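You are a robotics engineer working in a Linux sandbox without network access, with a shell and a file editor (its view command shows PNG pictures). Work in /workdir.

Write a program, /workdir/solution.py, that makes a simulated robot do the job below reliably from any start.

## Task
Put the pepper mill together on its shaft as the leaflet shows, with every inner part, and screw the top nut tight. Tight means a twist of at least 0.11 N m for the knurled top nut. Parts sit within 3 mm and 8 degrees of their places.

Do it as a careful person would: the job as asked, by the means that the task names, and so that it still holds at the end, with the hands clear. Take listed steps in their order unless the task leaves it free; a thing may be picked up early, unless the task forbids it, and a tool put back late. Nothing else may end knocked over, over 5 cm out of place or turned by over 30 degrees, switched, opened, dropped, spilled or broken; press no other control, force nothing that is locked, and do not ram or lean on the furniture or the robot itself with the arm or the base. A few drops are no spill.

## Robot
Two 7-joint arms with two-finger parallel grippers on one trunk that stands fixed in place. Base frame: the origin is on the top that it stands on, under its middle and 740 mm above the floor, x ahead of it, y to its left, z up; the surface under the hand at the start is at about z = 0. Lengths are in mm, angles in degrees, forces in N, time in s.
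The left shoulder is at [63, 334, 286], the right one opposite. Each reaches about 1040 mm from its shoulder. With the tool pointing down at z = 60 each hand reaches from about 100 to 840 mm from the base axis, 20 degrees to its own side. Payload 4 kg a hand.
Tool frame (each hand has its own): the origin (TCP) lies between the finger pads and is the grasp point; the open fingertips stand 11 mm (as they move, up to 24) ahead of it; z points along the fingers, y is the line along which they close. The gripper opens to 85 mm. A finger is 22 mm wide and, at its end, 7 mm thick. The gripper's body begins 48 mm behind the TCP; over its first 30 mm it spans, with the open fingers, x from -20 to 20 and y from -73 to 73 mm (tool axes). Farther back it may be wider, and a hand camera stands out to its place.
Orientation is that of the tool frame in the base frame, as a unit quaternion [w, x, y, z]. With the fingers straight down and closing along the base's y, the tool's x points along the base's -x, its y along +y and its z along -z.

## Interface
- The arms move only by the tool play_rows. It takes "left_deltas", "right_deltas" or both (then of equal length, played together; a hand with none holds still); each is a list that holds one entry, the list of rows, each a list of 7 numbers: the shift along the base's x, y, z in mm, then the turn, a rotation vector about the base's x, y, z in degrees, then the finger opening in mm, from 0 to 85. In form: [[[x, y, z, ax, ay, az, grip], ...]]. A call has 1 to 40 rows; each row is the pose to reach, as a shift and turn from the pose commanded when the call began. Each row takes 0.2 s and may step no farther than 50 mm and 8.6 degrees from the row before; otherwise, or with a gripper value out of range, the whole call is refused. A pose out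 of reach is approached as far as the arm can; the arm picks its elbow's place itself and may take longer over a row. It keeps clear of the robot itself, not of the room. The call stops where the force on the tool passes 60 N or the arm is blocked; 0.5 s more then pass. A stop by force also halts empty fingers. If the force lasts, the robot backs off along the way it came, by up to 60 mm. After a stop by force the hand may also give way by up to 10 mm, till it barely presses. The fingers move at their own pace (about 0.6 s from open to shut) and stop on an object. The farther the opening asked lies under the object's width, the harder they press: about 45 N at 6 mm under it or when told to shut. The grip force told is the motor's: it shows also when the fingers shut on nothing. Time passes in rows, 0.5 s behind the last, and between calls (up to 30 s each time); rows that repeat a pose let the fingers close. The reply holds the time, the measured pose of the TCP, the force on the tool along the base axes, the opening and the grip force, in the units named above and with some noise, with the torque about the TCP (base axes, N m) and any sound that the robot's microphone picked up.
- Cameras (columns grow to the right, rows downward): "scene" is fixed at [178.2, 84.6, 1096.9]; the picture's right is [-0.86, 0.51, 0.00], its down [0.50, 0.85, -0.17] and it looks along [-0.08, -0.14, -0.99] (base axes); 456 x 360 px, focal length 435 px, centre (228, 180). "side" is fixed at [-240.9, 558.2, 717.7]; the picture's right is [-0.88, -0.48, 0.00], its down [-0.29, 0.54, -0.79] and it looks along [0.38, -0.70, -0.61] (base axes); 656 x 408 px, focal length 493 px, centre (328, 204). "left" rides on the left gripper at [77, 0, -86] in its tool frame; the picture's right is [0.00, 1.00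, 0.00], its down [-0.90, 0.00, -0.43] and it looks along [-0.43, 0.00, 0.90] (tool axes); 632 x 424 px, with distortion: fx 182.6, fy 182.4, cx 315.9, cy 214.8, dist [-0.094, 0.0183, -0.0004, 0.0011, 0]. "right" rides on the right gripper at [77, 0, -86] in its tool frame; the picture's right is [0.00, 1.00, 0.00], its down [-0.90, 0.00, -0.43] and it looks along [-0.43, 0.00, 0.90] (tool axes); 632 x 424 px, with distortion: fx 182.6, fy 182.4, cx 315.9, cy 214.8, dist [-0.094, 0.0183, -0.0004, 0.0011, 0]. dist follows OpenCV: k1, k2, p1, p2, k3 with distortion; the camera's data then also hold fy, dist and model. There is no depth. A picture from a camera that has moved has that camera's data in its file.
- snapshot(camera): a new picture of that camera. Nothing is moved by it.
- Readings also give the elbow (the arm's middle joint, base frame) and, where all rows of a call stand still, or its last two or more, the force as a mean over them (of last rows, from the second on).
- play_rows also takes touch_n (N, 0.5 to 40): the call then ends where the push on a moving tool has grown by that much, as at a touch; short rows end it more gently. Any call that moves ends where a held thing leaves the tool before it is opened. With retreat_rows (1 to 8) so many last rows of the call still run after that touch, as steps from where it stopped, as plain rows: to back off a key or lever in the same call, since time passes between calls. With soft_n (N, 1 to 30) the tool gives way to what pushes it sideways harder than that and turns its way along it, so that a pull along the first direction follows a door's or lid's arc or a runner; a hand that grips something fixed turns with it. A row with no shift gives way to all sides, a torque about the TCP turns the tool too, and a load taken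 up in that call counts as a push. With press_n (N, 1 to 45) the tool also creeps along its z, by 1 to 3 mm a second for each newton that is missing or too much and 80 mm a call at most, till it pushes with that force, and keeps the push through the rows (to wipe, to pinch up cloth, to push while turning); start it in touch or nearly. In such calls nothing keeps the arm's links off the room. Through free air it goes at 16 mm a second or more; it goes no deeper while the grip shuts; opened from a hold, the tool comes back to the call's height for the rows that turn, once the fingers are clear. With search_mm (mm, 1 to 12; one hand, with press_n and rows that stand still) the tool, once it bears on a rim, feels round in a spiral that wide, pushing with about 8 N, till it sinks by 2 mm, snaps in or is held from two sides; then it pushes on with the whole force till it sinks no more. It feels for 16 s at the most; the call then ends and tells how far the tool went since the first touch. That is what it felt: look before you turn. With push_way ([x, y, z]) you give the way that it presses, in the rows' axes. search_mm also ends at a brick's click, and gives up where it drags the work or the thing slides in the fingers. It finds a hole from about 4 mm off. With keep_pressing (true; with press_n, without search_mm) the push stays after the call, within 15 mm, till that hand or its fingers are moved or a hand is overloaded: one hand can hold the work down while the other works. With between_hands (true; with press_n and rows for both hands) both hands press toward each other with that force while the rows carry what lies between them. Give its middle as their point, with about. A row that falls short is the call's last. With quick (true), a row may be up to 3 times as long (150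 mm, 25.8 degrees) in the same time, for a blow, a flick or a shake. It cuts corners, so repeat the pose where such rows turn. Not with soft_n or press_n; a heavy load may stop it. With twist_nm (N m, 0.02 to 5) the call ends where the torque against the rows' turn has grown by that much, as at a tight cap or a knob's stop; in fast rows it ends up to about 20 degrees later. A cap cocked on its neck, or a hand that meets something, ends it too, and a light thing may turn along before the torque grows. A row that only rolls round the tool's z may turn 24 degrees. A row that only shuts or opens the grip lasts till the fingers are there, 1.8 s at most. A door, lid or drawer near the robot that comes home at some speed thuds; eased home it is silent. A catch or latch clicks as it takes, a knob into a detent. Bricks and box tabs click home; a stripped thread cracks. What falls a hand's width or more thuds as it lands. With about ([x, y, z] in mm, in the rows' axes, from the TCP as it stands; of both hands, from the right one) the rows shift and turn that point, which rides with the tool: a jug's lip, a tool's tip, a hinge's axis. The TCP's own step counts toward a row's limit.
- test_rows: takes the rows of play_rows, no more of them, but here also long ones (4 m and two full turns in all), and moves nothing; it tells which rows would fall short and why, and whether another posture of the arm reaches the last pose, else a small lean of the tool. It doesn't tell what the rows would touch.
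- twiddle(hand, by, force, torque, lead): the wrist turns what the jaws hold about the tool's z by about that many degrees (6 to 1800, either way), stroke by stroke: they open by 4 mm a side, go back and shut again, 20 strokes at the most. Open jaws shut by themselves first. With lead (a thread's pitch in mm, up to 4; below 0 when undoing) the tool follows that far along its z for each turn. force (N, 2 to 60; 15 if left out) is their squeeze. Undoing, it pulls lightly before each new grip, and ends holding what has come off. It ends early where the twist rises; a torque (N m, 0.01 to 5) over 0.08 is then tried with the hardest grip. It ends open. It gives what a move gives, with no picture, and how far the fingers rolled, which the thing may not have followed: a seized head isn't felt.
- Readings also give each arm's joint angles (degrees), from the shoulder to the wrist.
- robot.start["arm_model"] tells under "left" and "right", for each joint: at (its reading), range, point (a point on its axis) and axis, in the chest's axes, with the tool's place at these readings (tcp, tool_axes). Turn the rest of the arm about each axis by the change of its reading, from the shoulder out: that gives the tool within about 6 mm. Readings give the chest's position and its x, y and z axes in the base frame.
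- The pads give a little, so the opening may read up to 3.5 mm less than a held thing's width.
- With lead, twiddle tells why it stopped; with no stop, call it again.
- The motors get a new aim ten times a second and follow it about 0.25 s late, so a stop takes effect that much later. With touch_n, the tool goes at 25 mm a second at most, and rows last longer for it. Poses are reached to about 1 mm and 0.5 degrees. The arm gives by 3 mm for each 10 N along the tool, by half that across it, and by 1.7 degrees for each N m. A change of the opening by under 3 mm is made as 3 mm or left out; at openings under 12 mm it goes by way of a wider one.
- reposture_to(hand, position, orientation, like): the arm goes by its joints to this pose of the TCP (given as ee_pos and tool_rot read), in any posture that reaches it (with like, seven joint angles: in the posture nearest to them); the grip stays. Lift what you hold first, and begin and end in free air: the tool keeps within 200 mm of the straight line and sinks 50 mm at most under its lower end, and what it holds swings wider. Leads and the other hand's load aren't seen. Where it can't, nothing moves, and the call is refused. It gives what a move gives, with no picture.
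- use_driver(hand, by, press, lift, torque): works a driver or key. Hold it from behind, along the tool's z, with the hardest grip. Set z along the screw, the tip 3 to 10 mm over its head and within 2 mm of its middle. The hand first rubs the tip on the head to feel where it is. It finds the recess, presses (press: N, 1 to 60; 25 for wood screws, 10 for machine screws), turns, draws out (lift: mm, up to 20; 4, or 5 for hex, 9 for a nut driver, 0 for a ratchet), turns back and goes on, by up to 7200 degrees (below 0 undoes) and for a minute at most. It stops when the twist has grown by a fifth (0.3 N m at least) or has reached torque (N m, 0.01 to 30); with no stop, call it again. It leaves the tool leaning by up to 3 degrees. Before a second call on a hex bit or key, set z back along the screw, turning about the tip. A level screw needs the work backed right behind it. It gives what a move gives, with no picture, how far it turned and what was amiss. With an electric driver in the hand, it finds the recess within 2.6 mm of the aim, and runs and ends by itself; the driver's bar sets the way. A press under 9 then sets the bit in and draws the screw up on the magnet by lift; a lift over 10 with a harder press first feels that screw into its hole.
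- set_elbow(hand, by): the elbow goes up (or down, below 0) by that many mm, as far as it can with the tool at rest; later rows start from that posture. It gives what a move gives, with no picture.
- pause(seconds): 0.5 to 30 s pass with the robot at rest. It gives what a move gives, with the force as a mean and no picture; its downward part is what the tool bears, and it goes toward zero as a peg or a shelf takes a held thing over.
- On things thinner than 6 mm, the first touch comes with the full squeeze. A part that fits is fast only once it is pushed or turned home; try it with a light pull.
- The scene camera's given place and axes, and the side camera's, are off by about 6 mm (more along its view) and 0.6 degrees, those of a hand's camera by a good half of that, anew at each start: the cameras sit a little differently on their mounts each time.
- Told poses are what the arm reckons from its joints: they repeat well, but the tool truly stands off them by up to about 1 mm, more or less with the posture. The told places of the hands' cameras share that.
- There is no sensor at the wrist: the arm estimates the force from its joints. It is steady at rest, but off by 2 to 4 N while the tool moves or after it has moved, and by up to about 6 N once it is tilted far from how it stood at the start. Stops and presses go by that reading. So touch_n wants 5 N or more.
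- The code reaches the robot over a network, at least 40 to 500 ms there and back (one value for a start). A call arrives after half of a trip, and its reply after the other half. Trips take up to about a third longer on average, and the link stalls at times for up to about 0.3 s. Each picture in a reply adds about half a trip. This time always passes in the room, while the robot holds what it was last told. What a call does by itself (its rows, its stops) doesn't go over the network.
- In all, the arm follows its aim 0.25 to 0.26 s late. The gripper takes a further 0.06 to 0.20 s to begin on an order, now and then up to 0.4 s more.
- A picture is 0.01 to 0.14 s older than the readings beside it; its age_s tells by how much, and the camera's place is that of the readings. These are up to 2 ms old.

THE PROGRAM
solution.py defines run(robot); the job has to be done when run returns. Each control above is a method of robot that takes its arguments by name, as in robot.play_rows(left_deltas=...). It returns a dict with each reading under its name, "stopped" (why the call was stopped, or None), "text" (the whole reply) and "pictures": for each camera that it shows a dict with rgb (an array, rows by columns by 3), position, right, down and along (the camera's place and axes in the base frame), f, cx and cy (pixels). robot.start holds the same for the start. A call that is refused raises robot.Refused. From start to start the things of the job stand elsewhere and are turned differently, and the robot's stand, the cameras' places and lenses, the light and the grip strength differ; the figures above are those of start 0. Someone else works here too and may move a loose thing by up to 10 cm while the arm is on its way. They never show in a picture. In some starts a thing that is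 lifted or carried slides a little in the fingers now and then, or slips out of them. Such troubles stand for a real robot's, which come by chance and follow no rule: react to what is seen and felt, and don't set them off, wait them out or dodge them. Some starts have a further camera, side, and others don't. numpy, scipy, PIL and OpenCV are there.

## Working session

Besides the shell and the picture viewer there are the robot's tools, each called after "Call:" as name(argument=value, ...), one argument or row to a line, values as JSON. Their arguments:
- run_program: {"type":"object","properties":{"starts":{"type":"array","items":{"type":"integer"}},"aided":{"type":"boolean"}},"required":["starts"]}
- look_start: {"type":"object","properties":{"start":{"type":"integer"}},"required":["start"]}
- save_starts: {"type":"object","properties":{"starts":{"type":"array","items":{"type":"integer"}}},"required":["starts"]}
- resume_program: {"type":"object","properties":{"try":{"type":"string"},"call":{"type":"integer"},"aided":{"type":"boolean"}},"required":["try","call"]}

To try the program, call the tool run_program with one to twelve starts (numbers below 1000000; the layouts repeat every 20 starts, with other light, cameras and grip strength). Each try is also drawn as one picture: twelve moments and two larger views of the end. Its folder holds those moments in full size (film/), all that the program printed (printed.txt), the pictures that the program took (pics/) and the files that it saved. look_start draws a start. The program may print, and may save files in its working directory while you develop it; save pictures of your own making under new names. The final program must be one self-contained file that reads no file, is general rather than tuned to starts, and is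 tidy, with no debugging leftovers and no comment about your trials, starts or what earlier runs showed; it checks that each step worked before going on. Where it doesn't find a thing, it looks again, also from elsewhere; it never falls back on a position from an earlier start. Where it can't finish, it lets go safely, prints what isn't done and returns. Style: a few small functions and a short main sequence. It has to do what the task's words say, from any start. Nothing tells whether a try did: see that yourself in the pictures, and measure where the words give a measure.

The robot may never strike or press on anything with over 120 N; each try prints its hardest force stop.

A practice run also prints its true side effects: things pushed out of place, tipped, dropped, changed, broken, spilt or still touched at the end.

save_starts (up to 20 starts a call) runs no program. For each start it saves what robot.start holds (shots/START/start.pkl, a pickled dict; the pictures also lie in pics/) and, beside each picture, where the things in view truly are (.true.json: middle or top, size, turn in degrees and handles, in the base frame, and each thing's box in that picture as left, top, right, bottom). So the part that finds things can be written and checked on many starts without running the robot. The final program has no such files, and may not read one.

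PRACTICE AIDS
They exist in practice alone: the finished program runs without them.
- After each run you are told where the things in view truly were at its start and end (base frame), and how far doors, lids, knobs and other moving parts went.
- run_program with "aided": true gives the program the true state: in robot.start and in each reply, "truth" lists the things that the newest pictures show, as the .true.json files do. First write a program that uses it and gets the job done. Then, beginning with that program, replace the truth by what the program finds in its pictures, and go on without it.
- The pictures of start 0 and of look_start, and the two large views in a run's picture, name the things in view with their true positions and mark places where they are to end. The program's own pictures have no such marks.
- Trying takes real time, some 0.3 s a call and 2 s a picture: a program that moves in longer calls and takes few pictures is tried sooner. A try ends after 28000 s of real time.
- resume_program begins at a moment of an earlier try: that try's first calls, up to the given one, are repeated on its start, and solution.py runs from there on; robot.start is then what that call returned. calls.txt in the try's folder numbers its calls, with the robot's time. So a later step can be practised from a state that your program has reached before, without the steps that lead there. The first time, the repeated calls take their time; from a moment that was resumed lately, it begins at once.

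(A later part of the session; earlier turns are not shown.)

```bash
cd /workdir && cat src/a_head* src/b_parts* src/c_motion* src/d_cell*
```

```text
"""Puts the pepper mill together on its shaft and screws the top nut tight.

Lengths are in mm and angles in degrees, in the robot's base frame.
"""
from collections import Counter, namedtuple
from contextlib import suppress
from functools import lru_cache
from itertools import product

import cv2
import numpy as np
from scipy.optimize import least_squares, linear_sum_assignment
from scipy.spatial import ConvexHull
from scipy.spatial.transform import Rotation, Slerp

UP = np.array([0.0, 0.0, 1.0])
FLAT = np.array([1.0, 1.0, 0.0])
YAWS = np.arange(0.0, 360.0, 15.0)
CAMERA = np.array([77.0, 0.0, -86.0])
TRAVEL_Z = 215.0
SHAFT_TOP = 159.0
SQUARE_TOP = 138.0
LOWEST_OVER_SHAFT = 114.0
STROKE = 150
GRAIN = 3.0
EASY = 35.0
FAIR, GOOD, SURE = 0.3, 1.0, 1.7
GRID_STEP = 3.0
GRID = np.stack(np.meshgrid(np.arange(-450, 600, GRID_STEP), np.arange(-540, 541, GRID_STEP), 0.0, indexing="ij"), -1)[:, :, 0]


class Trouble(Exception):
    """A step did not work."""


class Refusal(Trouble):
    """The robot would not do a call."""


def attempt(step, *arguments):
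    """Takes a step; returns whether it worked, and tells of its trouble if not."""
    try:
        step(*arguments)
    except Trouble as trouble:
        print(f"Trouble: {trouble}")
        return False
    return True


# ---------------------------------------------------------------- the parts

# Warmth, greenness and brightness of each finish, as logarithms against the table's: facing sideways, then up.
WALNUT, MAPLE, NYLON, BLACK, BRASS, STEEL, IRON, WIRE, HOLE = range(9)
FINISHES = np.float32([
    [[0.72, -0.08, -0.80], [0.78, -0.07, -0.32]],
    [[0.64, 0.01, 0.00], [0.71, 0.02, 0.50]],
    [[0.42, -0.03, 0.15], [0.48, -0.03, 0.65]],
    [[0.15, -0.02, -0.70], [0.39, -0.04, -0.42]],
    [[0.95, 0.13, -0.35], [1.08, 0.13, 0.22]],
    [[0.16, -0.01, -0.25], [0.45, -0.03, 0.35]],
    [[0.18, -0.03, -0.42], [0.39, -0.04, 0.10]],
    [[0.33, -0.02, 0.00], [0.35, -0.02, 0.10]],
    [[0.40, -0.03, -0.45], [0.40, -0.03, -0.45]]])
SPREAD = np.float32([0.13, 0.04, 0.3])
EVENNESS = np.float32([0.6, 1, 1, 1, 0.25, 1, 1, 1, 0.5])


class Place(namedtuple("Place", "origin turn")):
    """A frame: the middle of a part's bottom with z along its axis, or a tool's."""

    def __matmul__(self, inner):
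        return Place(self.at(inner.origin), self.turn * inner.turn)

    def at(self, points):
        return self.origin + self.turn.apply(points)

    def inverse(self):
        return Place(-self.turn.inv().apply(self.origin), self.turn.inv())

    def shifted(self, shift):
        return Place(self.origin + shift, self.turn)

    @property
    def axis(self):
        return self.turn.apply(UP)

    @property
    def tilt(self):
        return np.degrees(np.arccos(np.clip(self.axis[2], -1, 1)))

    @property
    def heading(self):
        return np.degrees(np.arctan2(self.axis[1], self.axis[0]))


class Part:
    """A turned part.

    Its seat is the height of its bottom in the mill, and its band (width, from, to) is where it is gripped.
    The corners of its outline are (radius, height), with a third number where the finish changes.
    It can lie at the given tilts, and a reversible one is the same either way up. It may stand proud of its seat when it
    is let go; press is the finger opening and the force with which it is then pushed home.
    """

    def __init__(self, name, seat, band, outline, lying=(90,), reversible=False, square=False, proud=4, press=None):
        self.name, self.seat, self.band, self.lying = name, seat, band, lying
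        self.reversible, self.square, self.proud, self.press = reversible, square, proud, press
        self.corners = np.array([corner[:2] for corner in outline], float)
        self.sides = np.roll(self.corners, -1, 0) - self.corners
        self.finishes = np.array([[c[2] for c in outline[:k + 1] if len(c) > 2][-1] for k in range(len(outline))])
        self.width, (self.radius, self.height) = band[0], self.corners.max(0)
        self.ends = self.height, self.height / 2, self.height / 2
        self.shoulder = max((z for r, z in self.corners if r > self.width / 2 + 2), default=-np.inf)
        self.tipping = np.degrees(np.arctan2(self.corners[1, 0], self.height / 2))
        self.cylinders = [(self.radius, 0.0, self.height)] if seat else [(self.radius, 0.0, 18.0), (4.0, 18.0, self.height)]
        rim = np.r_[0, (self.radius - GRAIN) * np.exp(2j * np.pi * np.linspace(0, 1, int(self.radius / 2.5), False))]
        levels = np.linspace(GRAIN, self.height - GRAIN, int(self.height / 35) + 2)
        self.spheres = np.array([(point.real, point.imag, z, GRAIN) for z in levels for point in rim])

    def resting(self, xy, tilt=0.0, heading=0.0):
        """The place of the part on the table with its middle over xy and its top tilted toward heading."""
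        turn = Rotation.from_euler("ZY", [heading, tilt], degrees=True)
        height = (self.corners @ [abs(np.sin(np.radians(tilt))), -np.cos(np.radians(tilt))]).max()
        return Place(np.r_[xy[:2], height] - turn.apply(UP) * FLAT * self.height / 2, turn)

    def middle(self, place):
        return place.at(self.height / 2 * UP)


FOOT, CONE, RING, SPRING, BODY, COLLAR, BUSH, DISC, HEAD, COLLET, NUT = PARTS = [
    Part("foot", 0, (6, 112, 134), lying=(100,), outline=[
        (0, 0, WALNUT), (27, 0), (27, 14), (25.5, 18), (17.5, 18), (17.5, 10, STEEL), (3.4, 10), (3.4, 138), (2.8, 159), (0, 159)]),
    Part("grinding cone", 10, (22, 1.5, 7), lying=(90, 109), square=True, outline=[
        (4, 0, IRON), (11, 0), (10, 8), (8, 16), (4, 16, HOLE)]),
    Part("grinding ring", 10, (33, 7, 18), reversible=True, outline=[
        (12.5, 0, STEEL), (16.5, 0), (16.5, 18), (12, 18, HOLE)]),
    Part("spring", 26, (13, 7, 18), reversible=True, outline=[
        (4.5, 0, WIRE), (6.5, 0), (6.5, 18), (4.5, 18, HOLE)]),
    Part("body", 18, (33, 79, 92), lying=(92,), press=(22, 15), outline=[
        (17, 0, WALNUT), (26, 0), (26, 10), (20, 50), (24, 76), (16.5, 76), (16.5, 92), (13, 92), (13, 20), (17, 20)]),
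    Part("collar", 94, (51, 1.5, 10), reversible=True, proud=15, press=(39, 15), outline=[
        (17, 0, MAPLE), (25.5, 0), (25.5, 10), (17, 10)]),
    Part("guide bush", 101.5, (32, 10, 17), lying=(68, 90), proud=8, press=(14, 45), outline=[
        (5, 0, NYLON), (12.5, 0), (12.5, 8.5), (16, 8.5), (16, 17), (4.5, 17, HOLE)]),
    Part("drive disc", 118, (30, 1.5, 9), square=True, press=(14, 15), outline=[
        (4, 0, BLACK), (15, 0), (15, 9), (4, 9, HOLE)]),
    Part("head", 104, (52, 10, 24), lying=(90, 130), press=(14, 15), outline=[
        (17.5, 0, WALNUT), (23, 0), (23, 6), (26, 19), (22, 32), (12, 39), (4.5, 40), (4.5, 26), (17.5, 26)]),
    Part("collet", 144, (21, 1.5, 8), press=(12, 15), outline=[
        (4.6, 0, BRASS), (11, 0), (10.7, 5), (9.1, 8), (3.5, 8)]),
    Part("top nut", 152, (21, 2, 10), lying=(90, 149), proud=9, press=(0, 0), outline=[
        (3, 0, STEEL), (8, 0), (10.5, 1.3), (10.3, 13.8), (4.5, 17.3), (0, 18), (0, 12, HOLE), (3, 12)]),
]


# ---------------------------------------------------------------- geometry and clearance

# The robot's post as upright cylinders (x, y, radius, bottom, top): its base, its plate and its leaning pole.
POST = [(0, 0, 52, 0, 38), (0, 0, 36, 0, 80), (-75, 0, 32, 78, 118), (-35, 0, 30, 78, 100), (30, 0, 29, 78, 100),
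        (60, 13, 18, 78, 100), (60, -13, 18, 78, 100), *((0.265 * (50 - z), 0, 26 + z / 25, z, z + 80) for z in range(90, 900, 80))]


def attitude(yaw, lean=0.0):
    """The tool pointing down, turned by yaw; with a lean above 0 its camera is on the upper side."""
    angles = np.stack(np.broadcast_arrays(yaw, np.add(lean, 180.0)), axis=-1)
    return Rotation.from_euler("ZY", angles, degrees=True)


def fingertip(opening):
    """How far the fingertips stand ahead of the TCP."""
    return 24.0 - 0.9 * (57.0 - np.sqrt(57.0 ** 2 - (opening / 2 - 4.7) ** 2))


def hand_spheres(opening):
    """Spheres (x, y, z, radius; tool frame) that cover the gripper, its cameras and the wrist."""
    y, tip = opening / 2, fingertip(opening)
    half = [(x, y + 3.5, tip - back, 3.5) for x in (-7.5, 0, 7.5) for back in (3.5, 12)]
    half += [(x, *rest) for x in (-6, 6) for rest in (
        (y + 6, tip - 24, 6), (y + 15, tip - 42, 13), (0.6 * y + 30, tip - 62, 13), (0.3 * y + 47, tip - 86, 13))]
    half += [(0, 20, -68, 20), (56, 24, -155, 27), (-44, 6, -94, 17), (80, 4, -95, 22)]
    axis = [(0, 0, z, r) for z, r in ((-112, 40), (-150, 42), (-190, 46), (-230, 48), (-270, 48))]
    return np.array(half + [(x, -y, z, r) for x, y, z, r in half] + axis)


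def cylinder_gaps(points, cylinders):
    """Distances from points to the nearest of some upright cylinders (x, y, radius, bottom, top)."""
    x, y, radius, bottom, top = np.array(cylinders, np.float32).T
    p = points[..., None].astype(np.float32)
    out = np.hypot(p[..., 0, :] - x, p[..., 1, :] - y) - radius
    up = np.maximum(bottom - p[..., 2, :], p[..., 2, :] - top)
    return (np.hypot(np.maximum(out, 0), np.maximum(up, 0)) + np.minimum(np.maximum(out, up), 0)).min(-1)


def spheres_over(cylinders):
    """Spheres (x, y, z, radius) that cover upright cylinders."""
    return np.array([(x, y, z, 1.1 * r + 1) for x, y, r, low, high in cylinders
                     for z in np.linspace(low, high, 2 * int((high - low) / r / 0.8) + 3)[1::2]]).reshape(-1, 4)


def room_gaps(points, leaflet):
    """Distances from points to the leaflet (the place of its front edge), the wall behind it and the neighbours' work."""
    x, y, z = np.moveaxis(points, -1, 0)
    neighbours = np.maximum(485 - np.abs(y), z - np.where(np.abs(y) > 560, 280, 115))
    if leaflet is None:
        return np.min([neighbours, z - 270, 510 - x], axis=0)
    back, side, _ = np.moveaxis((points - leaflet.origin) @ leaflet.turn.as_matrix(), -1, 0)
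    wedge = np.max([0.5 * z - 0.866 * back, np.abs(side) - 210, z - 270], axis=0) - 3
    wall = abs(leaflet.origin[0]) + 210 - np.sign(leaflet.origin[0]) * x
    return np.min([neighbours, wedge, wall], axis=0)


class Chain:
    """An arm's kinematics, for many postures at once."""

    def __init__(self, model, chest):
        self.at, self.range = np.array(model["at"]), np.array(model["range"])
        self.axis = np.array(model["axis"]) / np.linalg.norm(model["axis"], axis=1)[:, None]
        self.point, self.tcp = np.add(model["point"], chest), np.add(model["tcp"], chest)
        self.tool = Rotation.from_matrix(np.transpose(model["tool_axes"])).as_matrix()
        self.base = (*self.point[0, :2], 48, 0, 335)
        self.column = [self.base, (*self.point[0, :2], 71, 70, 700)]

    def forward(self, q):
        """TCPs, tool axes, joint points and joint axes of the postures q."""
        turn, shift, points, axes = np.tile(np.eye(3), (len(q), 1, 1)), 0.0, [], []
        for i in range(7):
            points.append(turn @ self.point[i] + shift)
            axes.append(turn @ self.axis[i])
            turn = turn @ Rotation.from_rotvec(np.outer(q[:, i] - self.at[i], self.axis[i]), degrees=True).as_matrix()
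            shift = points[-1] - turn @ self.point[i]
        return turn @ self.tcp + shift, turn @ self.tool, np.stack(points, 1), np.stack(axes, 1)

    def solve(self, tcp, axes, q=None):
        """Postures with the elbow up (or near q) for these poses, and which of them get there."""
        fresh = q is None
        if fresh:
            x, y, _ = (tcp - 309 * axes[:, :, 2] - self.point[0]).T
            q = np.tile([0.0, 25, 0, 110, 0, 45, 0], (len(axes), 1))
            q[:, 0] = np.degrees(np.arctan2(y, x)) * self.axis[0, 2]
        for _ in range(30 if fresh else 8):
            at, tool, points, joints = self.forward(q)
            miss = np.c_[(tcp - at) / 200, Rotation.from_matrix(axes @ tool.transpose(0, 2, 1)).as_rotvec()]
            jacobian = np.concatenate([np.cross(joints, at[:, None] - points) / 200, joints], 2)
            weighted = jacobian * np.array([1, 1, 0.05, 1, 1, 1, 3])[:, None]
            square = weighted.transpose(0, 2, 1) @ jacobian + 1e-3 * np.eye(6)
            step = np.degrees(weighted @ np.linalg.solve(square, miss[..., None]))[..., 0]
            q = q + step / np.maximum(1, np.abs(step).max(1) / 25)[:, None]
            q[:, 6] = (q[:, 6] + 180) % 360 - 180
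            flip = fresh & (np.abs(q[:, 4]) > 50) & (np.maximum(np.abs(q[:, 4]), 65) + np.abs(q[:, 6]) > 225)
            q[flip, 4:] = q[flip, 4:] * [1, -1, 1] - np.sign(q[flip, 4:]) * [180, 0, 180]
            q[:, :6] = np.clip(q[:, :6], self.range[:6, 0] + 3, self.range[:6, 1] - 3)
        return q, (np.linalg.norm(miss, axis=1) < 0.005) & (np.abs(q[:, 6]) < 160)

    def spheres(self, q, hand):
        """Centres and radii of spheres that cover the hand, the forearm and the upper arm."""
        tcp, tool, points, _ = self.forward(q)
        links = [points[:, a] + k * (points[:, b] - points[:, a])
                 for a, b, ks in ((5, 3, np.arange(0, 1, 0.2)), (3, 1, np.arange(0, 0.9, 0.12))) for k in ks]
        centres = np.concatenate([tcp[:, None] + hand[:, :3] @ tool.transpose(0, 2, 1), np.stack(links, 1)], 1)
        return centres, np.r_[hand[:, 3], np.full(len(links), 52.0)]


# ---------------------------------------------------------------- an arm

# A way is a path of the TCP at one turn, with the postures along it. A load is a part, its place in the tool's
# frame, its width between the pads, the tilt at which it is to be set down (None if it is to go on the shaft), and
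# how much is wrong with holding it so.
Way = namedtuple("Way", "score arm postures path turn")
Load = namedtuple("Load", "part place width goal flaw", defaults=[None, 0.0])


def shape_of(opening, load=None):
    """Spheres that cover a hand and what it holds."""
    if load is None:
        return hand_spheres(opening)
    return np.vstack([hand_spheres(opening), np.c_[load.place.at(load.part.spheres[:, :3]), load.part.spheres[:, 3]]])


class Arm:
    """One arm with its gripper and camera."""

    def __init__(self, cell, name):
        self.cell, self.name, self.side = cell, name, 1 if name == "left" else -1
        self.chain = Chain(cell.state["arm_model"][name], cell.state["chest position"])
        self.rest = self.chain.solve(np.array([[110.0, 630 * self.side, 420]]), attitude([90 * self.side]).as_matrix())[0][0]
        self.opening, self.load, self.mount = 85.0, None, np.zeros(6)
        self.waiting, self.parked, self.came = self.rest, False, None

    def read(self, what):
        return np.array(self.cell.state[f"{self.name}_{what}"], float)

    @property
    def joints(self):
        return self.read("joint angles")

    @property
    def tcp(self):
        return self.read("ee_pos")

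    @property
    def turn(self):
        return Rotation.from_quat(np.roll(self.read("tool_rot"), -1))

    @property
    def tool(self):
        return Place(self.tcp, self.turn)

    @property
    def held(self):
        """The place of the load."""
        return self.tool @ self.load.place
< truncated lines 312-325 >
...centres[..., 2] + np.where((centres[..., 2] > radii) | (radii == GRAIN), 14, 0)
        gaps = np.min([cylinder_gaps(centres, obstacles), room_gaps(centres, self.cell.leaflet), table], axis=0)
        own = cylinder_gaps(centres[:, :len(shape)], self.chain.column)
        return np.minimum((gaps - radii).min(1), (own - shape[:, 3]).min(1))

    def ways(self, paths, turns, shape, skip=(), cost=0.0, start=None):
        """Those tool paths (candidates, waypoints, 3) that the arm can follow at their turns, the best first.

        After troubles the order is shaken, so that a way that fails is not taken again and again.
        """
        obstacles = self.cell.obstacles(skip) + self.other.cylinders(self.other.waiting)
        alive, axes, gap = np.arange(len(paths)), turns.as_matrix(), np.full(len(paths), np.inf)
        postures, q = np.zeros((*paths.shape[:2], 7)), None
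        for k in range(paths.shape[1]):
            q, reached = self.chain.solve(paths[alive, k], axes[alive], q)
            postures[alive, k], gap[alive] = q, np.minimum(gap[alive], self.clearance(q, shape, obstacles))
            keep = reached & (gap[alive] > 0) & (k == 0 or np.abs(q - postures[alive, k - 1]).max(1) < 45)
            alive, q = alive[keep], q[keep]
            if not len(alive):
                return []
        strain = np.maximum(np.abs(q[:, [3, 5, 6]]) - [135, 100, 130], 0).sum(1) + np.maximum(30 - q[:, 3], 0)
        effort = 0.025 * np.abs(postures[alive, 0] - (self.joints if start is None else start)).max(1) + 4 * (q[:, 5] < 10)
        chance = min(self.cell.troubles, 6) * self.cell.random.uniform(-1, 1, len(q))
        score = (cost + 150 / (np.abs(gap) + 1))[alive] + 0.3 * strain + effort + chance
        return [Way(score[i], self, postures[alive[i]], paths[alive[i]], turns[int(alive[i])]) for i in np.argsort(score)]

    def play(self, poses, **options):
        """Follows the poses (TCP, turn, opening); returns why the arm was stopped, or None."""
        for first in range(0, len(poses), 40):
            rows = [[*map(float, tcp - self.tcp), *map(float, (turn * self.turn.inv()).as_rotvec(degrees=True)), float(opening)]
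                    for tcp, turn, opening in poses[first:first + 40]]
            self.opening = rows[-1][6]
            stopped = self.cell.call("play_rows", **{f"{self.name}_deltas": [rows]}, **options)
            if stopped:
                return stopped

    def reach(self, points=None, turn=None, opening=None, step=30.0, spin=7.0, hold=1, **options):
        """Goes in straight lines through points, turning on the first; returns why it was stopped, or None."""
        points = np.vstack([self.tcp, self.tcp if points is None else points])
        swing = np.zeros(3) if turn is None else (turn * self.turn.inv()).as_rotvec()
        counts = np.linalg.norm(np.diff(points, axis=0), axis=1) // step + 1
        counts[0] = max(counts[0], np.degrees(np.linalg.norm(swing)) // spin + 1)
        tcps = [tcp for a, b, count in zip(points, points[1:], counts) for tcp in np.linspace(a, b, int(count) + 1)[1:]]
        return self.play([(tcp, Rotation.from_rotvec(min(k / counts[0], 1) * swing) * self.turn, self.opening if opening is None else opening)
                          for k, tcp in enumerate(tcps + hold * tcps[-1:], 1)], **options)

    def move(self, *pose, **options):
        """Like reach, where nothing should be in the way."""
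        stopped = self.reach(*pose, **options)
        if stopped:
            raise Trouble(stopped)

    def settle(self, tcp, turn):
        """Moves to a pose nearby and trims what is left of the error."""
        for _ in range(4):
            self.move(tcp, turn, step=15.0, hold=2)
            if np.linalg.norm(self.tcp - tcp) < 0.4:
                return

    def straight(self, start, goal, load):
        """Whether a load can go in a straight line from the posture start to the posture goal, with the other arm parked."""
        q = np.linspace(start, goal, 40)
        tcps, tools, _, _ = self.chain.forward(q[[0, -1]])
        axes = Slerp([0, 39], Rotation.from_matrix(tools))(np.arange(40)).as_matrix()
        for _ in range(2):
            q, reached = self.chain.solve(np.linspace(*tcps, 40), axes, q)
        obstacles = self.cell.obstacles(self.cell.group(load.part, load.place)) + self.other.cylinders(self.other.rest)
        smooth = reached.all() and np.abs(np.diff(q, axis=0)).max() < 15 and np.abs(q[:, 5]).min() > 10
        return smooth and self.clearance(q, shape_of(load.width, load), obstacles).min() > 18

    def route(self, start, goal, shape, other):
        """Postures that lead clear of everything from start to goal, with the other arm in the posture other; or None."""
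        ends, obstacles = np.array([start, goal]), self.cell.obstacles() + self.other.cylinders(other)
        slack, levels = self.clearance(ends, shape, obstacles) - 2, self.chain.forward(ends)[0][:, 2]

        def free(a, b):
            path = np.linspace(a, b, int(np.abs(b - a).max() / 2.5) + 2)
            heights = self.chain.forward(path)[0][:, 2]
            if heights.min() < levels.min() - 15 or heights.max() > max(levels.max() + 100, 600):
                return False
            need = np.minimum(20, (slack + 0.5 * np.abs(path[:, None] - ends).max(2)).min(1))
            return (self.clearance(path, shape, obstacles) >= need).all()

        if free(*ends):
            return ends
        random = self.cell.random
        for spread in (0.2, 0.4, 0.6, 0.8, 1.0, 1.0):
            vias = start + random.uniform(-0.2, 1.2, (60, 1)).clip(0, 1) * (goal - start)
            vias += spread * (random.normal(size=(60, 7)) * [30, 20, 8, 20, 15, 25, 40] + [0, -20, 0, 20, 0, 0, 0])
            vias = np.clip(vias, self.chain.range[:, 0] + 5, self.chain.range[:, 1] - 5)
            vias = vias[self.clearance(vias, shape, obstacles) > 25]
            routes = [np.array([start, a, b, goal]) for a, b in product(
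                [via for via in vias if free(start, via)], [via for via in vias if free(via, goal)])]
            for route in sorted(routes, key=lambda route: np.linalg.norm(np.diff(route, axis=0), axis=1).sum())[:40]:
                if free(*route[1:3]):
                    return route

    def trace(self, route, opening):
        """Leads the tool along the path that it takes when the joints follow a route."""
        tcps, tools, _, _ = self.chain.forward(np.vstack([np.linspace(a, b, 300) for a, b in zip(route, route[1:])]))
        turns = Rotation.from_matrix(tools)
        effort = np.cumsum(np.r_[0, np.maximum(np.linalg.norm(np.diff(tcps, axis=0), axis=1) / 36,
                                               (turns[1:] * turns[:-1].inv()).magnitude() / np.radians(6.5))])
        picks = np.searchsorted(effort, np.linspace(0, effort[-1], int(effort[-1]) + 2)[1:] - 1e-9)
        self.play([(tcps[i], turns[int(i)], opening) for i in [*picks, picks[-1], picks[-1]]])

    def reposture(self, goal):
        """Goes by the joints to a posture nearby; returns whether the robot found a way."""
        tcp, tool, _, _ = self.chain.forward(goal[None])
        with suppress(Refusal):
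            self.cell.call("reposture_to", hand=self.name, position=tcp[0].tolist(), like=goal.tolist(),
                           orientation=np.roll(Rotation.from_matrix(tool[0]).as_quat(), 1).tolist())
            return True

    def hop(self, route, opening):
        """Follows a route by the joints."""
        self.reach(opening=opening)
        for a, b in zip(route, route[1:]):
            for posture in np.linspace(a, b, int(np.abs(b - a).max() / 60) + 2)[1:]:
                if not self.reposture(posture):
                    self.trace([self.joints, posture], opening)

    def travel(self, goal, opening):
        """Takes the arm to the posture goal; by its joints if the wrist has to straighten or the tool gets stuck on the way."""
        self.parked = False
        for stuck in (False, True):
            route = self.route(self.joints, goal, shape_of(max(opening, self.opening), self.load), self.other.joints)
            if route is None:
                break
            bent = route[:, 5].min() > 10 or route[:, 5].max() < -10
            (self.trace if bent and not stuck else self.hop)(route, opening)
            if np.linalg.norm(self.tcp - self.chain.forward(goal[None])[0]) < 40:
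                if np.abs(self.joints - goal)[[1, 3, 4, 5, 6]].max() > 15:
                    self.reposture(goal)
                return
        raise Trouble(f"the {self.name} arm found no way through")

    def park(self):
        """Takes the arm out to its own side."""
        if not self.parked:
            self.withdraw()
            self.travel(self.rest, self.opening)
            self.parked = True

    def go(self, way, opening, lowest=0):
        """Takes the arm to a way, with the other one parked; empty fingers open to opening.

        A load goes straight and no higher than it has to, and may join the way as far down as the waypoint lowest.
        """
        for level in (3, 2, 1, 0) if self.load and self.came else ():
            start = self.chain.solve(self.way_out(level)[-1:], self.turn.as_matrix()[None], self.joints[None])[0][0]
            if self.straight(start, way.postures[min(level, lowest)], self.load):
                self.withdraw(level)
                self.came = way, opening
                return self.move(way.path[min(level, lowest)], way.turn)
        self.withdraw()
        self.other.park()
        self.travel(way.postures[0], self.opening if self.load else opening)
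        self.came = way, opening

    def let_go(self):
        """Opens the fingers as far as there is room for on the way by which they came."""
        self.load = None
        self.move(opening=self.came[1], hold=3)

    def way_out(self, level):
        """The points from the TCP back up the way by which the hand came, as far as the waypoint level."""
        path = self.came[0].path[::-1]
        aside = self.tcp - [np.interp(self.tcp[2], path[:, 2], column) for column in path.T]
        above = (path[:, 2] > self.tcp[2] + 3) & (np.arange(len(path))[::-1] >= level)
        return np.vstack([self.tcp, path[above] + aside * FLAT])

    def withdraw(self, level=0):
        if self.came:
            if not self.load and self.opening < self.came[1]:
                self.let_go()
            points = self.way_out(level)[1:]
            stopped, self.came = len(points) and self.reach(points), None
            if stopped:
                raise Trouble(stopped)

    def look(self):
        return self.cell.look(self.name, self.mount)


# ---------------------------------------------------------------- the cell

class Cell:
    """The robot and what it knows of the table.

    The stack is the foot with the parts on its shaft; seated is the last of them that is known to be in its place.
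    Fallen parts may lie any way up; trail is the last known place of a part that went missing.
    Jaws is the line along which the fingers stood when they last worked at the mill.
    """

    def __init__(self, robot):
        self.robot, self.state = robot, dict(robot.start)
        self.leaflet = self.edges = None
        self.places, self.stack, self.seated, self.jaws = {}, [FOOT], FOOT, np.zeros(3)
        self.surveyed = self.tight = False
        self.fallen, self.trail = set(), FOOT.resting([200.0, 0.0])
        self.troubles, self.vain_searches, self.random = 0, 0, np.random.default_rng(0)
        self.arms = [Arm(self, "left"), Arm(self, "right")]

    def call(self, control, **arguments):
        """Works a control of the robot and checks that no load was lost; returns why it was stopped, or None."""
        try:
            reply = getattr(self.robot, control)(**arguments)
        except self.robot.Refused as refusal:
            raise Refusal(f"{control} was refused: {refusal}") from refusal
        self.state.update(reply)
        stopped, arm = reply.get("stopped"), self.carrier
        if arm and arm.read("grip_width") < arm.load.width - 4.5:
            part, self.trail, arm.load = arm.load.part, arm.held, None
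            raise Trouble(f"the {part.name} slipped out of the fingers")
        if arm and stopped and "left the tool" in stopped:
            raise Trouble(stopped)
        return stopped or next((line for line in reply["text"].splitlines() if "out of reach" in line), None)

    def look(self, camera, mount=np.zeros(6)):
        self.call("snapshot", camera=camera)
        blockers = [spheres_over(POST + [arm.chain.base for arm in self.arms])]
        for arm in self.arms:
            centres, radii = arm.chain.spheres(arm.joints[None], hand_spheres(arm.read("grip_width")))
            blockers.append(np.c_[centres[0] + arm.tcp - arm.chain.forward(arm.joints[None])[0], radii])
        return View(self.state["pictures"][camera], np.vstack(blockers), mount)

    @property
    def carrier(self):
        """The arm that holds a part, or None."""
        return next((arm for arm in self.arms if arm.load), None)

    @property
    def carried(self):
        return self.group(self.carrier.load.part, self.carrier.held) if self.carrier else {}

    @property
    def missing(self):
        return [part for part in PARTS if part not in [*self.places, *self.carried, *self.stack[1:]]]

    @property
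    def mill(self):
        return self.places[FOOT].origin

    def group(self, part, place):
        """A part at a place; the foot comes with all that is on its shaft."""
        return {each: Place(place.at(each.seat * UP), place.turn) for each in self.stack} if part is FOOT else {part: place}

    def put(self, part, place):
        self.places.update(self.group(part, place))

    def forget(self, part):
        self.trail = self.places[part]
        for each in self.group(part, self.places[part]):
            del self.places[each]

    def stack_up(self, part):
        self.stack.append(part)
        self.put(FOOT, self.places[FOOT])

    def unstack(self):
        self.forget(self.stack.pop())

    def inland(self, points):
        """How far points lie inside the edges of the table."""
        return -(points[..., :2] @ self.edges[:, :2].T + self.edges[:, 2]).max(-1)

    def obstacles(self, skip=()):
        """Upright cylinders that cover the camera post and the parts."""
        cylinders = list(POST)
        for part, place in self.places.items():
            for radius, low, high in () if part in skip else part.cylinders:
                cuts = np.linspace(low, high, 2 + int(place.tilt > 1) * int((high - low) / 25))
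                for a, b in zip(place.at(np.outer(cuts[:-1], UP)), place.at(np.outer(cuts[1:], UP))):
                    rim = radius * np.sin(np.radians(place.tilt))
                    cylinders.append((*(a + b)[:2] / 2, np.hypot(radius, np.hypot(*(a - b)[:2]) / 2),
                                      min(a[2], b[2]) - rim, max(a[2], b[2]) + rim))
        return cylinders
```

```bash
cd /workdir && sed -n 72,100p src/c_motion.py | head -0; grep -n "def held" -A 22 src/c_motion.py; cat src/f_plans.py
```

```text
154:    def held(self):
155-        """The place of the load."""
156-        return self.tool @ self.load.place
157-
158-    @property
159-    def other(self):
160-        return self.cell.arms[self is self.cell.arms[0]]
161-
162-    def cylinders(self, q):
163-        """Upright cylinders that cover the arm in a posture, with the room that the robot keeps around its base."""
164-        centres, radii = self.chain.spheres(q[None], hand_spheres(self.opening))
165-        return self.chain.column + [(x, y, 0.9 * r, z - 0.7 * r, z + 0.7 * r) for (x, y, z), r in zip(centres[0], radii) if r > 12]
166-
167-    def clearance(self, q, shape, obstacles):
168-        """The least gap, for each posture, between the arm and all around it; only a load may touch the table."""
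169-        centres, radii = self.chain.spheres(q, shape)
170-        table = centres[..., 2] + np.where((centres[..., 2] > radii) | (radii == GRAIN), 14, 0)
171-        gaps = np.min([cylinder_gaps(centres, obstacles), room_gaps(centres, self.cell.leaflet), table], axis=0)
172-        own = cylinder_gaps(centres[:, :len(shape)], self.chain.column)
173-        return np.minimum((gaps - radii).min(1), (own - shape[:, 3]).min(1))
174-
175-    def ways(self, paths, turns, shape, skip=(), cost=0.0, start=None):
176-        """Those tool paths (candidates, waypoints, 3) that the arm can follow at their turns, the best first.
# ---------------------------------------------------------------- planning grips

# A grip is a way to a part, the load that it then is, and the way to where it is set down if it is not to be fitted.
Grip = namedtuple("Grip", "way load onward", defaults=[None])


@lru_cache(None)
def hold(part, tilt=0, lean=0, goal=None, endwise=False):
    """The load with the band well between the pads, the fingers off the table, and little to fall when set down at goal."""
    width, low, high = part.ends if endwise else part.band
    turn, tip = attitude(0, lean).inv() * part.resting([0, 0], tilt, 90 * endwise).turn, fingertip(width) * UP
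    across, deep = (grid.ravel() for grid in np.meshgrid(np.arange(-12.0, 13), np.arange(-6.0, 26, 0.25)))
    axis = turn.apply(UP)
    origins = tip + np.c_[across, 0 * across, -deep] - axis * (low + high) / 2

    def over_table(pose):
        up = attitude(0, lean + pose - tilt).inv().apply(UP)
        return part.resting([0, 0], pose).origin[2] + (tip - origins) @ up - 11 * abs(up[0])

    line = origins[:, None] + np.outer(np.linspace(low, high, 15), axis) - tip
    cover = np.minimum(11 - np.abs(line[..., 0]), -line[..., 2]).clip(0, 3).mean(1)
    flaws = 5 * (3 - cover) + 0.7 * np.maximum(-over_table(goal or 0), 0) + 0.005 * (across ** 2 + deep ** 2)
    flaws += 99 * (over_table(tilt) < (0.99 if tilt or lean else low - 0.01))
    flaws += 99 * ((tip - origins) @ axis - 11 * abs(axis[0]) - 35 * max(axis[2], 0) < part.shoulder + 2)
    best = flaws.argmin()
    return Load(part, Place(origins[best], turn), width, goal, flaws[best]) if flaws[best] < 15 else None


def tool_paths(places, load, slant=False):
    """Ways of the tool from above to where its load is at these places, and the tool's turns."""
    tools = [place @ load.place.inverse() for place in places]
    tcps, turns = np.array([tool.origin for tool in tools]), Rotation.concatenate([tool.turn for tool in tools])
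    back = -turns.apply(UP) if slant else UP
    near = [tcps + distance * back for distance in (70, 40, 18, 0)]
    top = near[0] * FLAT + np.outer(np.maximum(TRAVEL_Z, tcps[:, 2] + 125), UP)
    return np.stack([top, (top + near[0]) / 2, *near], 1), turns


def grips(cell, part, place, arms, lean=0, side=1, goal=None, endwise=False):
    """The grips on a part with this lean, the best first; side tells which way its top points, and goal at what tilt it is to end."""
    tilt = round(place.tilt)
    load = hold(part, side * tilt, lean, goal and side * goal, endwise)
    if load is None:
        return []
    hand = hand_spheres(load.width)
    hand = hand[hand[:, 2] < -55]
    if (cylinder_gaps(load.place.inverse().at(hand[:, :3]), [(0, 0, *c) for c in part.cylinders]) < hand[:, 3] - 4).any():
        return []
    skews = YAWS if tilt % 180 == 0 else np.arange(-24, 25, 12) if goal == tilt else np.zeros(1)
    pivot = np.mean((part.ends if endwise else part.band)[1:]) * UP
    places = [part.resting([0, 0], side * tilt, place.heading + 90 - 90 * side + skew) for skew in skews]
    paths, turns = tool_paths([each.shifted((place.at(pivot) - each.at(pivot)) * FLAT) for each in places], load, slant=True)
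    shape, skip = shape_of(load.width + 16, load), cell.group(part, place)
    cost = 0.2 * abs(lean) + 3 * (lean < 0) + 0.6 * np.abs(skews) * bool(tilt % 180) + load.flaw + 0.2 * (goal or 0) * (goal != tilt and tilt < 120)
    return sorted((Grip(way, load) for arm in arms for way in arm.ways(paths, turns, shape, skip, cost)), key=lambda grip: grip.way.score)


def fitting_ways(arm, load, mill, sweep=0):
    """The ways down the shaft, from where the camera sees the mill, on which the wrist can turn clockwise by sweep."""
    turns = attitude(YAWS)
    over = mill - turns.apply(load.place.origin)
    low = over + load.part.seat * UP
    low[:, 2] = np.maximum(low[:, 2], LOWEST_OVER_SHAFT)
    paths = np.stack([over + (SHAFT_TOP + 35) * UP - turns.apply([30, 0, 0]), over + (SHAFT_TOP + 25) * UP, over + SHAFT_TOP * UP, low], 1)
    ways = arm.ways(paths, turns, shape_of(load.part.width + 12, load), PARTS)
    rolls = np.array([arm.side * way.postures[-1][6] for way in ways if way.score < 40])
    return [way for way in ways if all((np.abs(rolls - arm.side * way.postures[-1][6] - k) < 9).any() for k in range(0, sweep + 1, 15))]


def fitters(cell, mill):
    """The arms that can fit parts to a mill standing there."""
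    return [arm for arm in cell.arms if all(fitting_ways(arm, hold(part), mill, STROKE) for part in (BODY, COLLAR))]


def rim_grips(cell, mill, skip):
    """The grips on the rim of the foot, with the hand's camera above or below, the best first."""
    found = []
    for short, lean, cost in ((9.0, 64, 0), (-11.0, -46, 5)):
        load = Load(FOOT, Place(np.array([short, 0, 23]), attitude(0, lean)).inverse(), 2 * FOOT.radius, 0)
        paths, turns = tool_paths([FOOT.resting(mill, 0, yaw) for yaw in YAWS], load, slant=True)
        found += [Grip(way, load) for arm in cell.arms for way in arm.ways(paths, turns, shape_of(74), skip, cost)]
    return sorted(found, key=lambda grip: grip.way.score)


def plan_tightening(cell, mill):
    """A way for one hand to the rim of the foot, and one for the other hand to the nut; or None."""
    for way, _, _ in rim_grips(cell, mill, PARTS):
        way.arm.waiting = way.postures[-1]
        turning = fitting_ways(way.arm.other, hold(NUT), mill, 270)
        way.arm.waiting = way.arm.rest
        if turning:
            return way, turning[0]


def workable(cell, mill):
    return bool(fitters(cell, mill) and plan_tightening(cell, mill))


def free_spots(cell, part):
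    """Places in the open where a part can stand and be worked with, the handiest first."""
    spots = np.array([(x, y, 0.0) for x, y in product(np.arange(110, 341, 15), np.arange(-240, 241, 15))])
    obstacles = cell.obstacles(cell.stack if part is FOOT else [part])
    room = np.min([cylinder_gaps(spots + z * UP, obstacles) for z in (5, 85)], axis=0) - part.radius
    room = np.minimum(room, np.minimum(room_gaps(spots, cell.leaflet), cell.inland(spots)) - 60 - part.radius)
    chance = 10 * cell.troubles * cell.random.random(len(spots))
    order = np.argsort(np.hypot(spots[:, 0] - 240, spots[:, 1]) - 3 * np.minimum(room, 55) + chance)
    chosen = []
    for spot in spots[order][room[order] > 18]:
        if len(chosen) < 12 and all(np.linalg.norm(spot - other) > 40 for other in chosen):
            chosen.append(spot)
    if part is FOOT:
        return sorted((spot for spot in chosen if workable(cell, spot)), key=lambda spot: -len(fitters(cell, spot)))
    arms = FOOT in cell.places and fitters(cell, cell.mill) or cell.arms
    return [spot for spot in chosen if any(grip.way.score < EASY - 5 for grip in grips(cell, part, part.resting(spot), arms))]


def shifting_grips(cell, part, place, choices):
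    """The best grips of each choice (lean, side, goal, endwise), the best first."""
    places = [place, place @ Place(part.height * UP, attitude(0))] if part.reversible and place.tilt > 1 else [place]
    found = [grip for choice, each in product(choices, places) for grip in grips(cell, part, each, cell.arms, *choice)[:2]]
    return sorted(found, key=lambda grip: grip.way.score)


def turning_grips(cell, part, place):
    """The grips that turn a fallen part so far that it settles upright, or at least on its side if it is upside down."""
    tilt, choices = round(place.tilt), []
    for side, lean in product((1, -1), (0, 15, 30, 50, 60, -15, -30, -40) if tilt else ()):
        goal = max(0, tilt - (lean + 40 if side > 0 else 60 - lean))
        if goal <= (90 if tilt > 120 else 0.73 * part.tipping):
            choices.append((lean, side, goal, False))
    return [grip for grip in shifting_grips(cell, part, place, choices) if grip.way.score < 1.4 * EASY]


def putting_way(arm, load, start, spots):
    """A way from the posture start to set the load down at one of the spots, where it can be turned further if need be; or None."""
    cell, part, shape, ways = arm.cell, load.part, shape_of(load.width + 16, load), []
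    upright = abs(load.goal) < part.tipping
    crosswise = 8 * np.abs(np.cos(np.radians(YAWS))) * (not upright)
    for spot in spots:
        paths, turns = tool_paths([part.resting(spot, load.goal, yaw).shifted(12 * UP) for yaw in YAWS], load)
        ways += [way for way in arm.ways(paths, turns, shape, cell.group(part, load.place), crosswise, start)[:3] if way.score < EASY]
    for way in sorted(ways, key=lambda way: not arm.straight(start, way.postures[0], load)):
        if upright or turning_grips(cell, part, (Place(way.path[-1], way.turn) @ load.place).shifted(-12 * UP)):
            if arm.route(start, way.postures[0], shape, arm.other.rest) is not None:
                return way


def plan_shift(cell, part):
    """A grip with which a part can be brought into the open, and if possible turned toward upright; or None."""
    place, spots = cell.places[part], free_spots(cell, part)
    tilt = round(place.tilt)
    plain = product((0, 15, -15, 30, -30, 45, -45, 60), (1, -1) if tilt % 180 else [1], [tilt], {False, tilt % 180 > 0 and part.height < 60})
    for grip in (rim_grips(cell, place.origin, cell.stack) if part is FOOT and BODY in cell.stack and not tilt else
                 turning_grips(cell, part, place) + shifting_grips(cell, part, place, plain)):
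        if onward := putting_way(grip.way.arm, grip.load, grip.way.postures[0], spots):
            return grip._replace(onward=onward)
```

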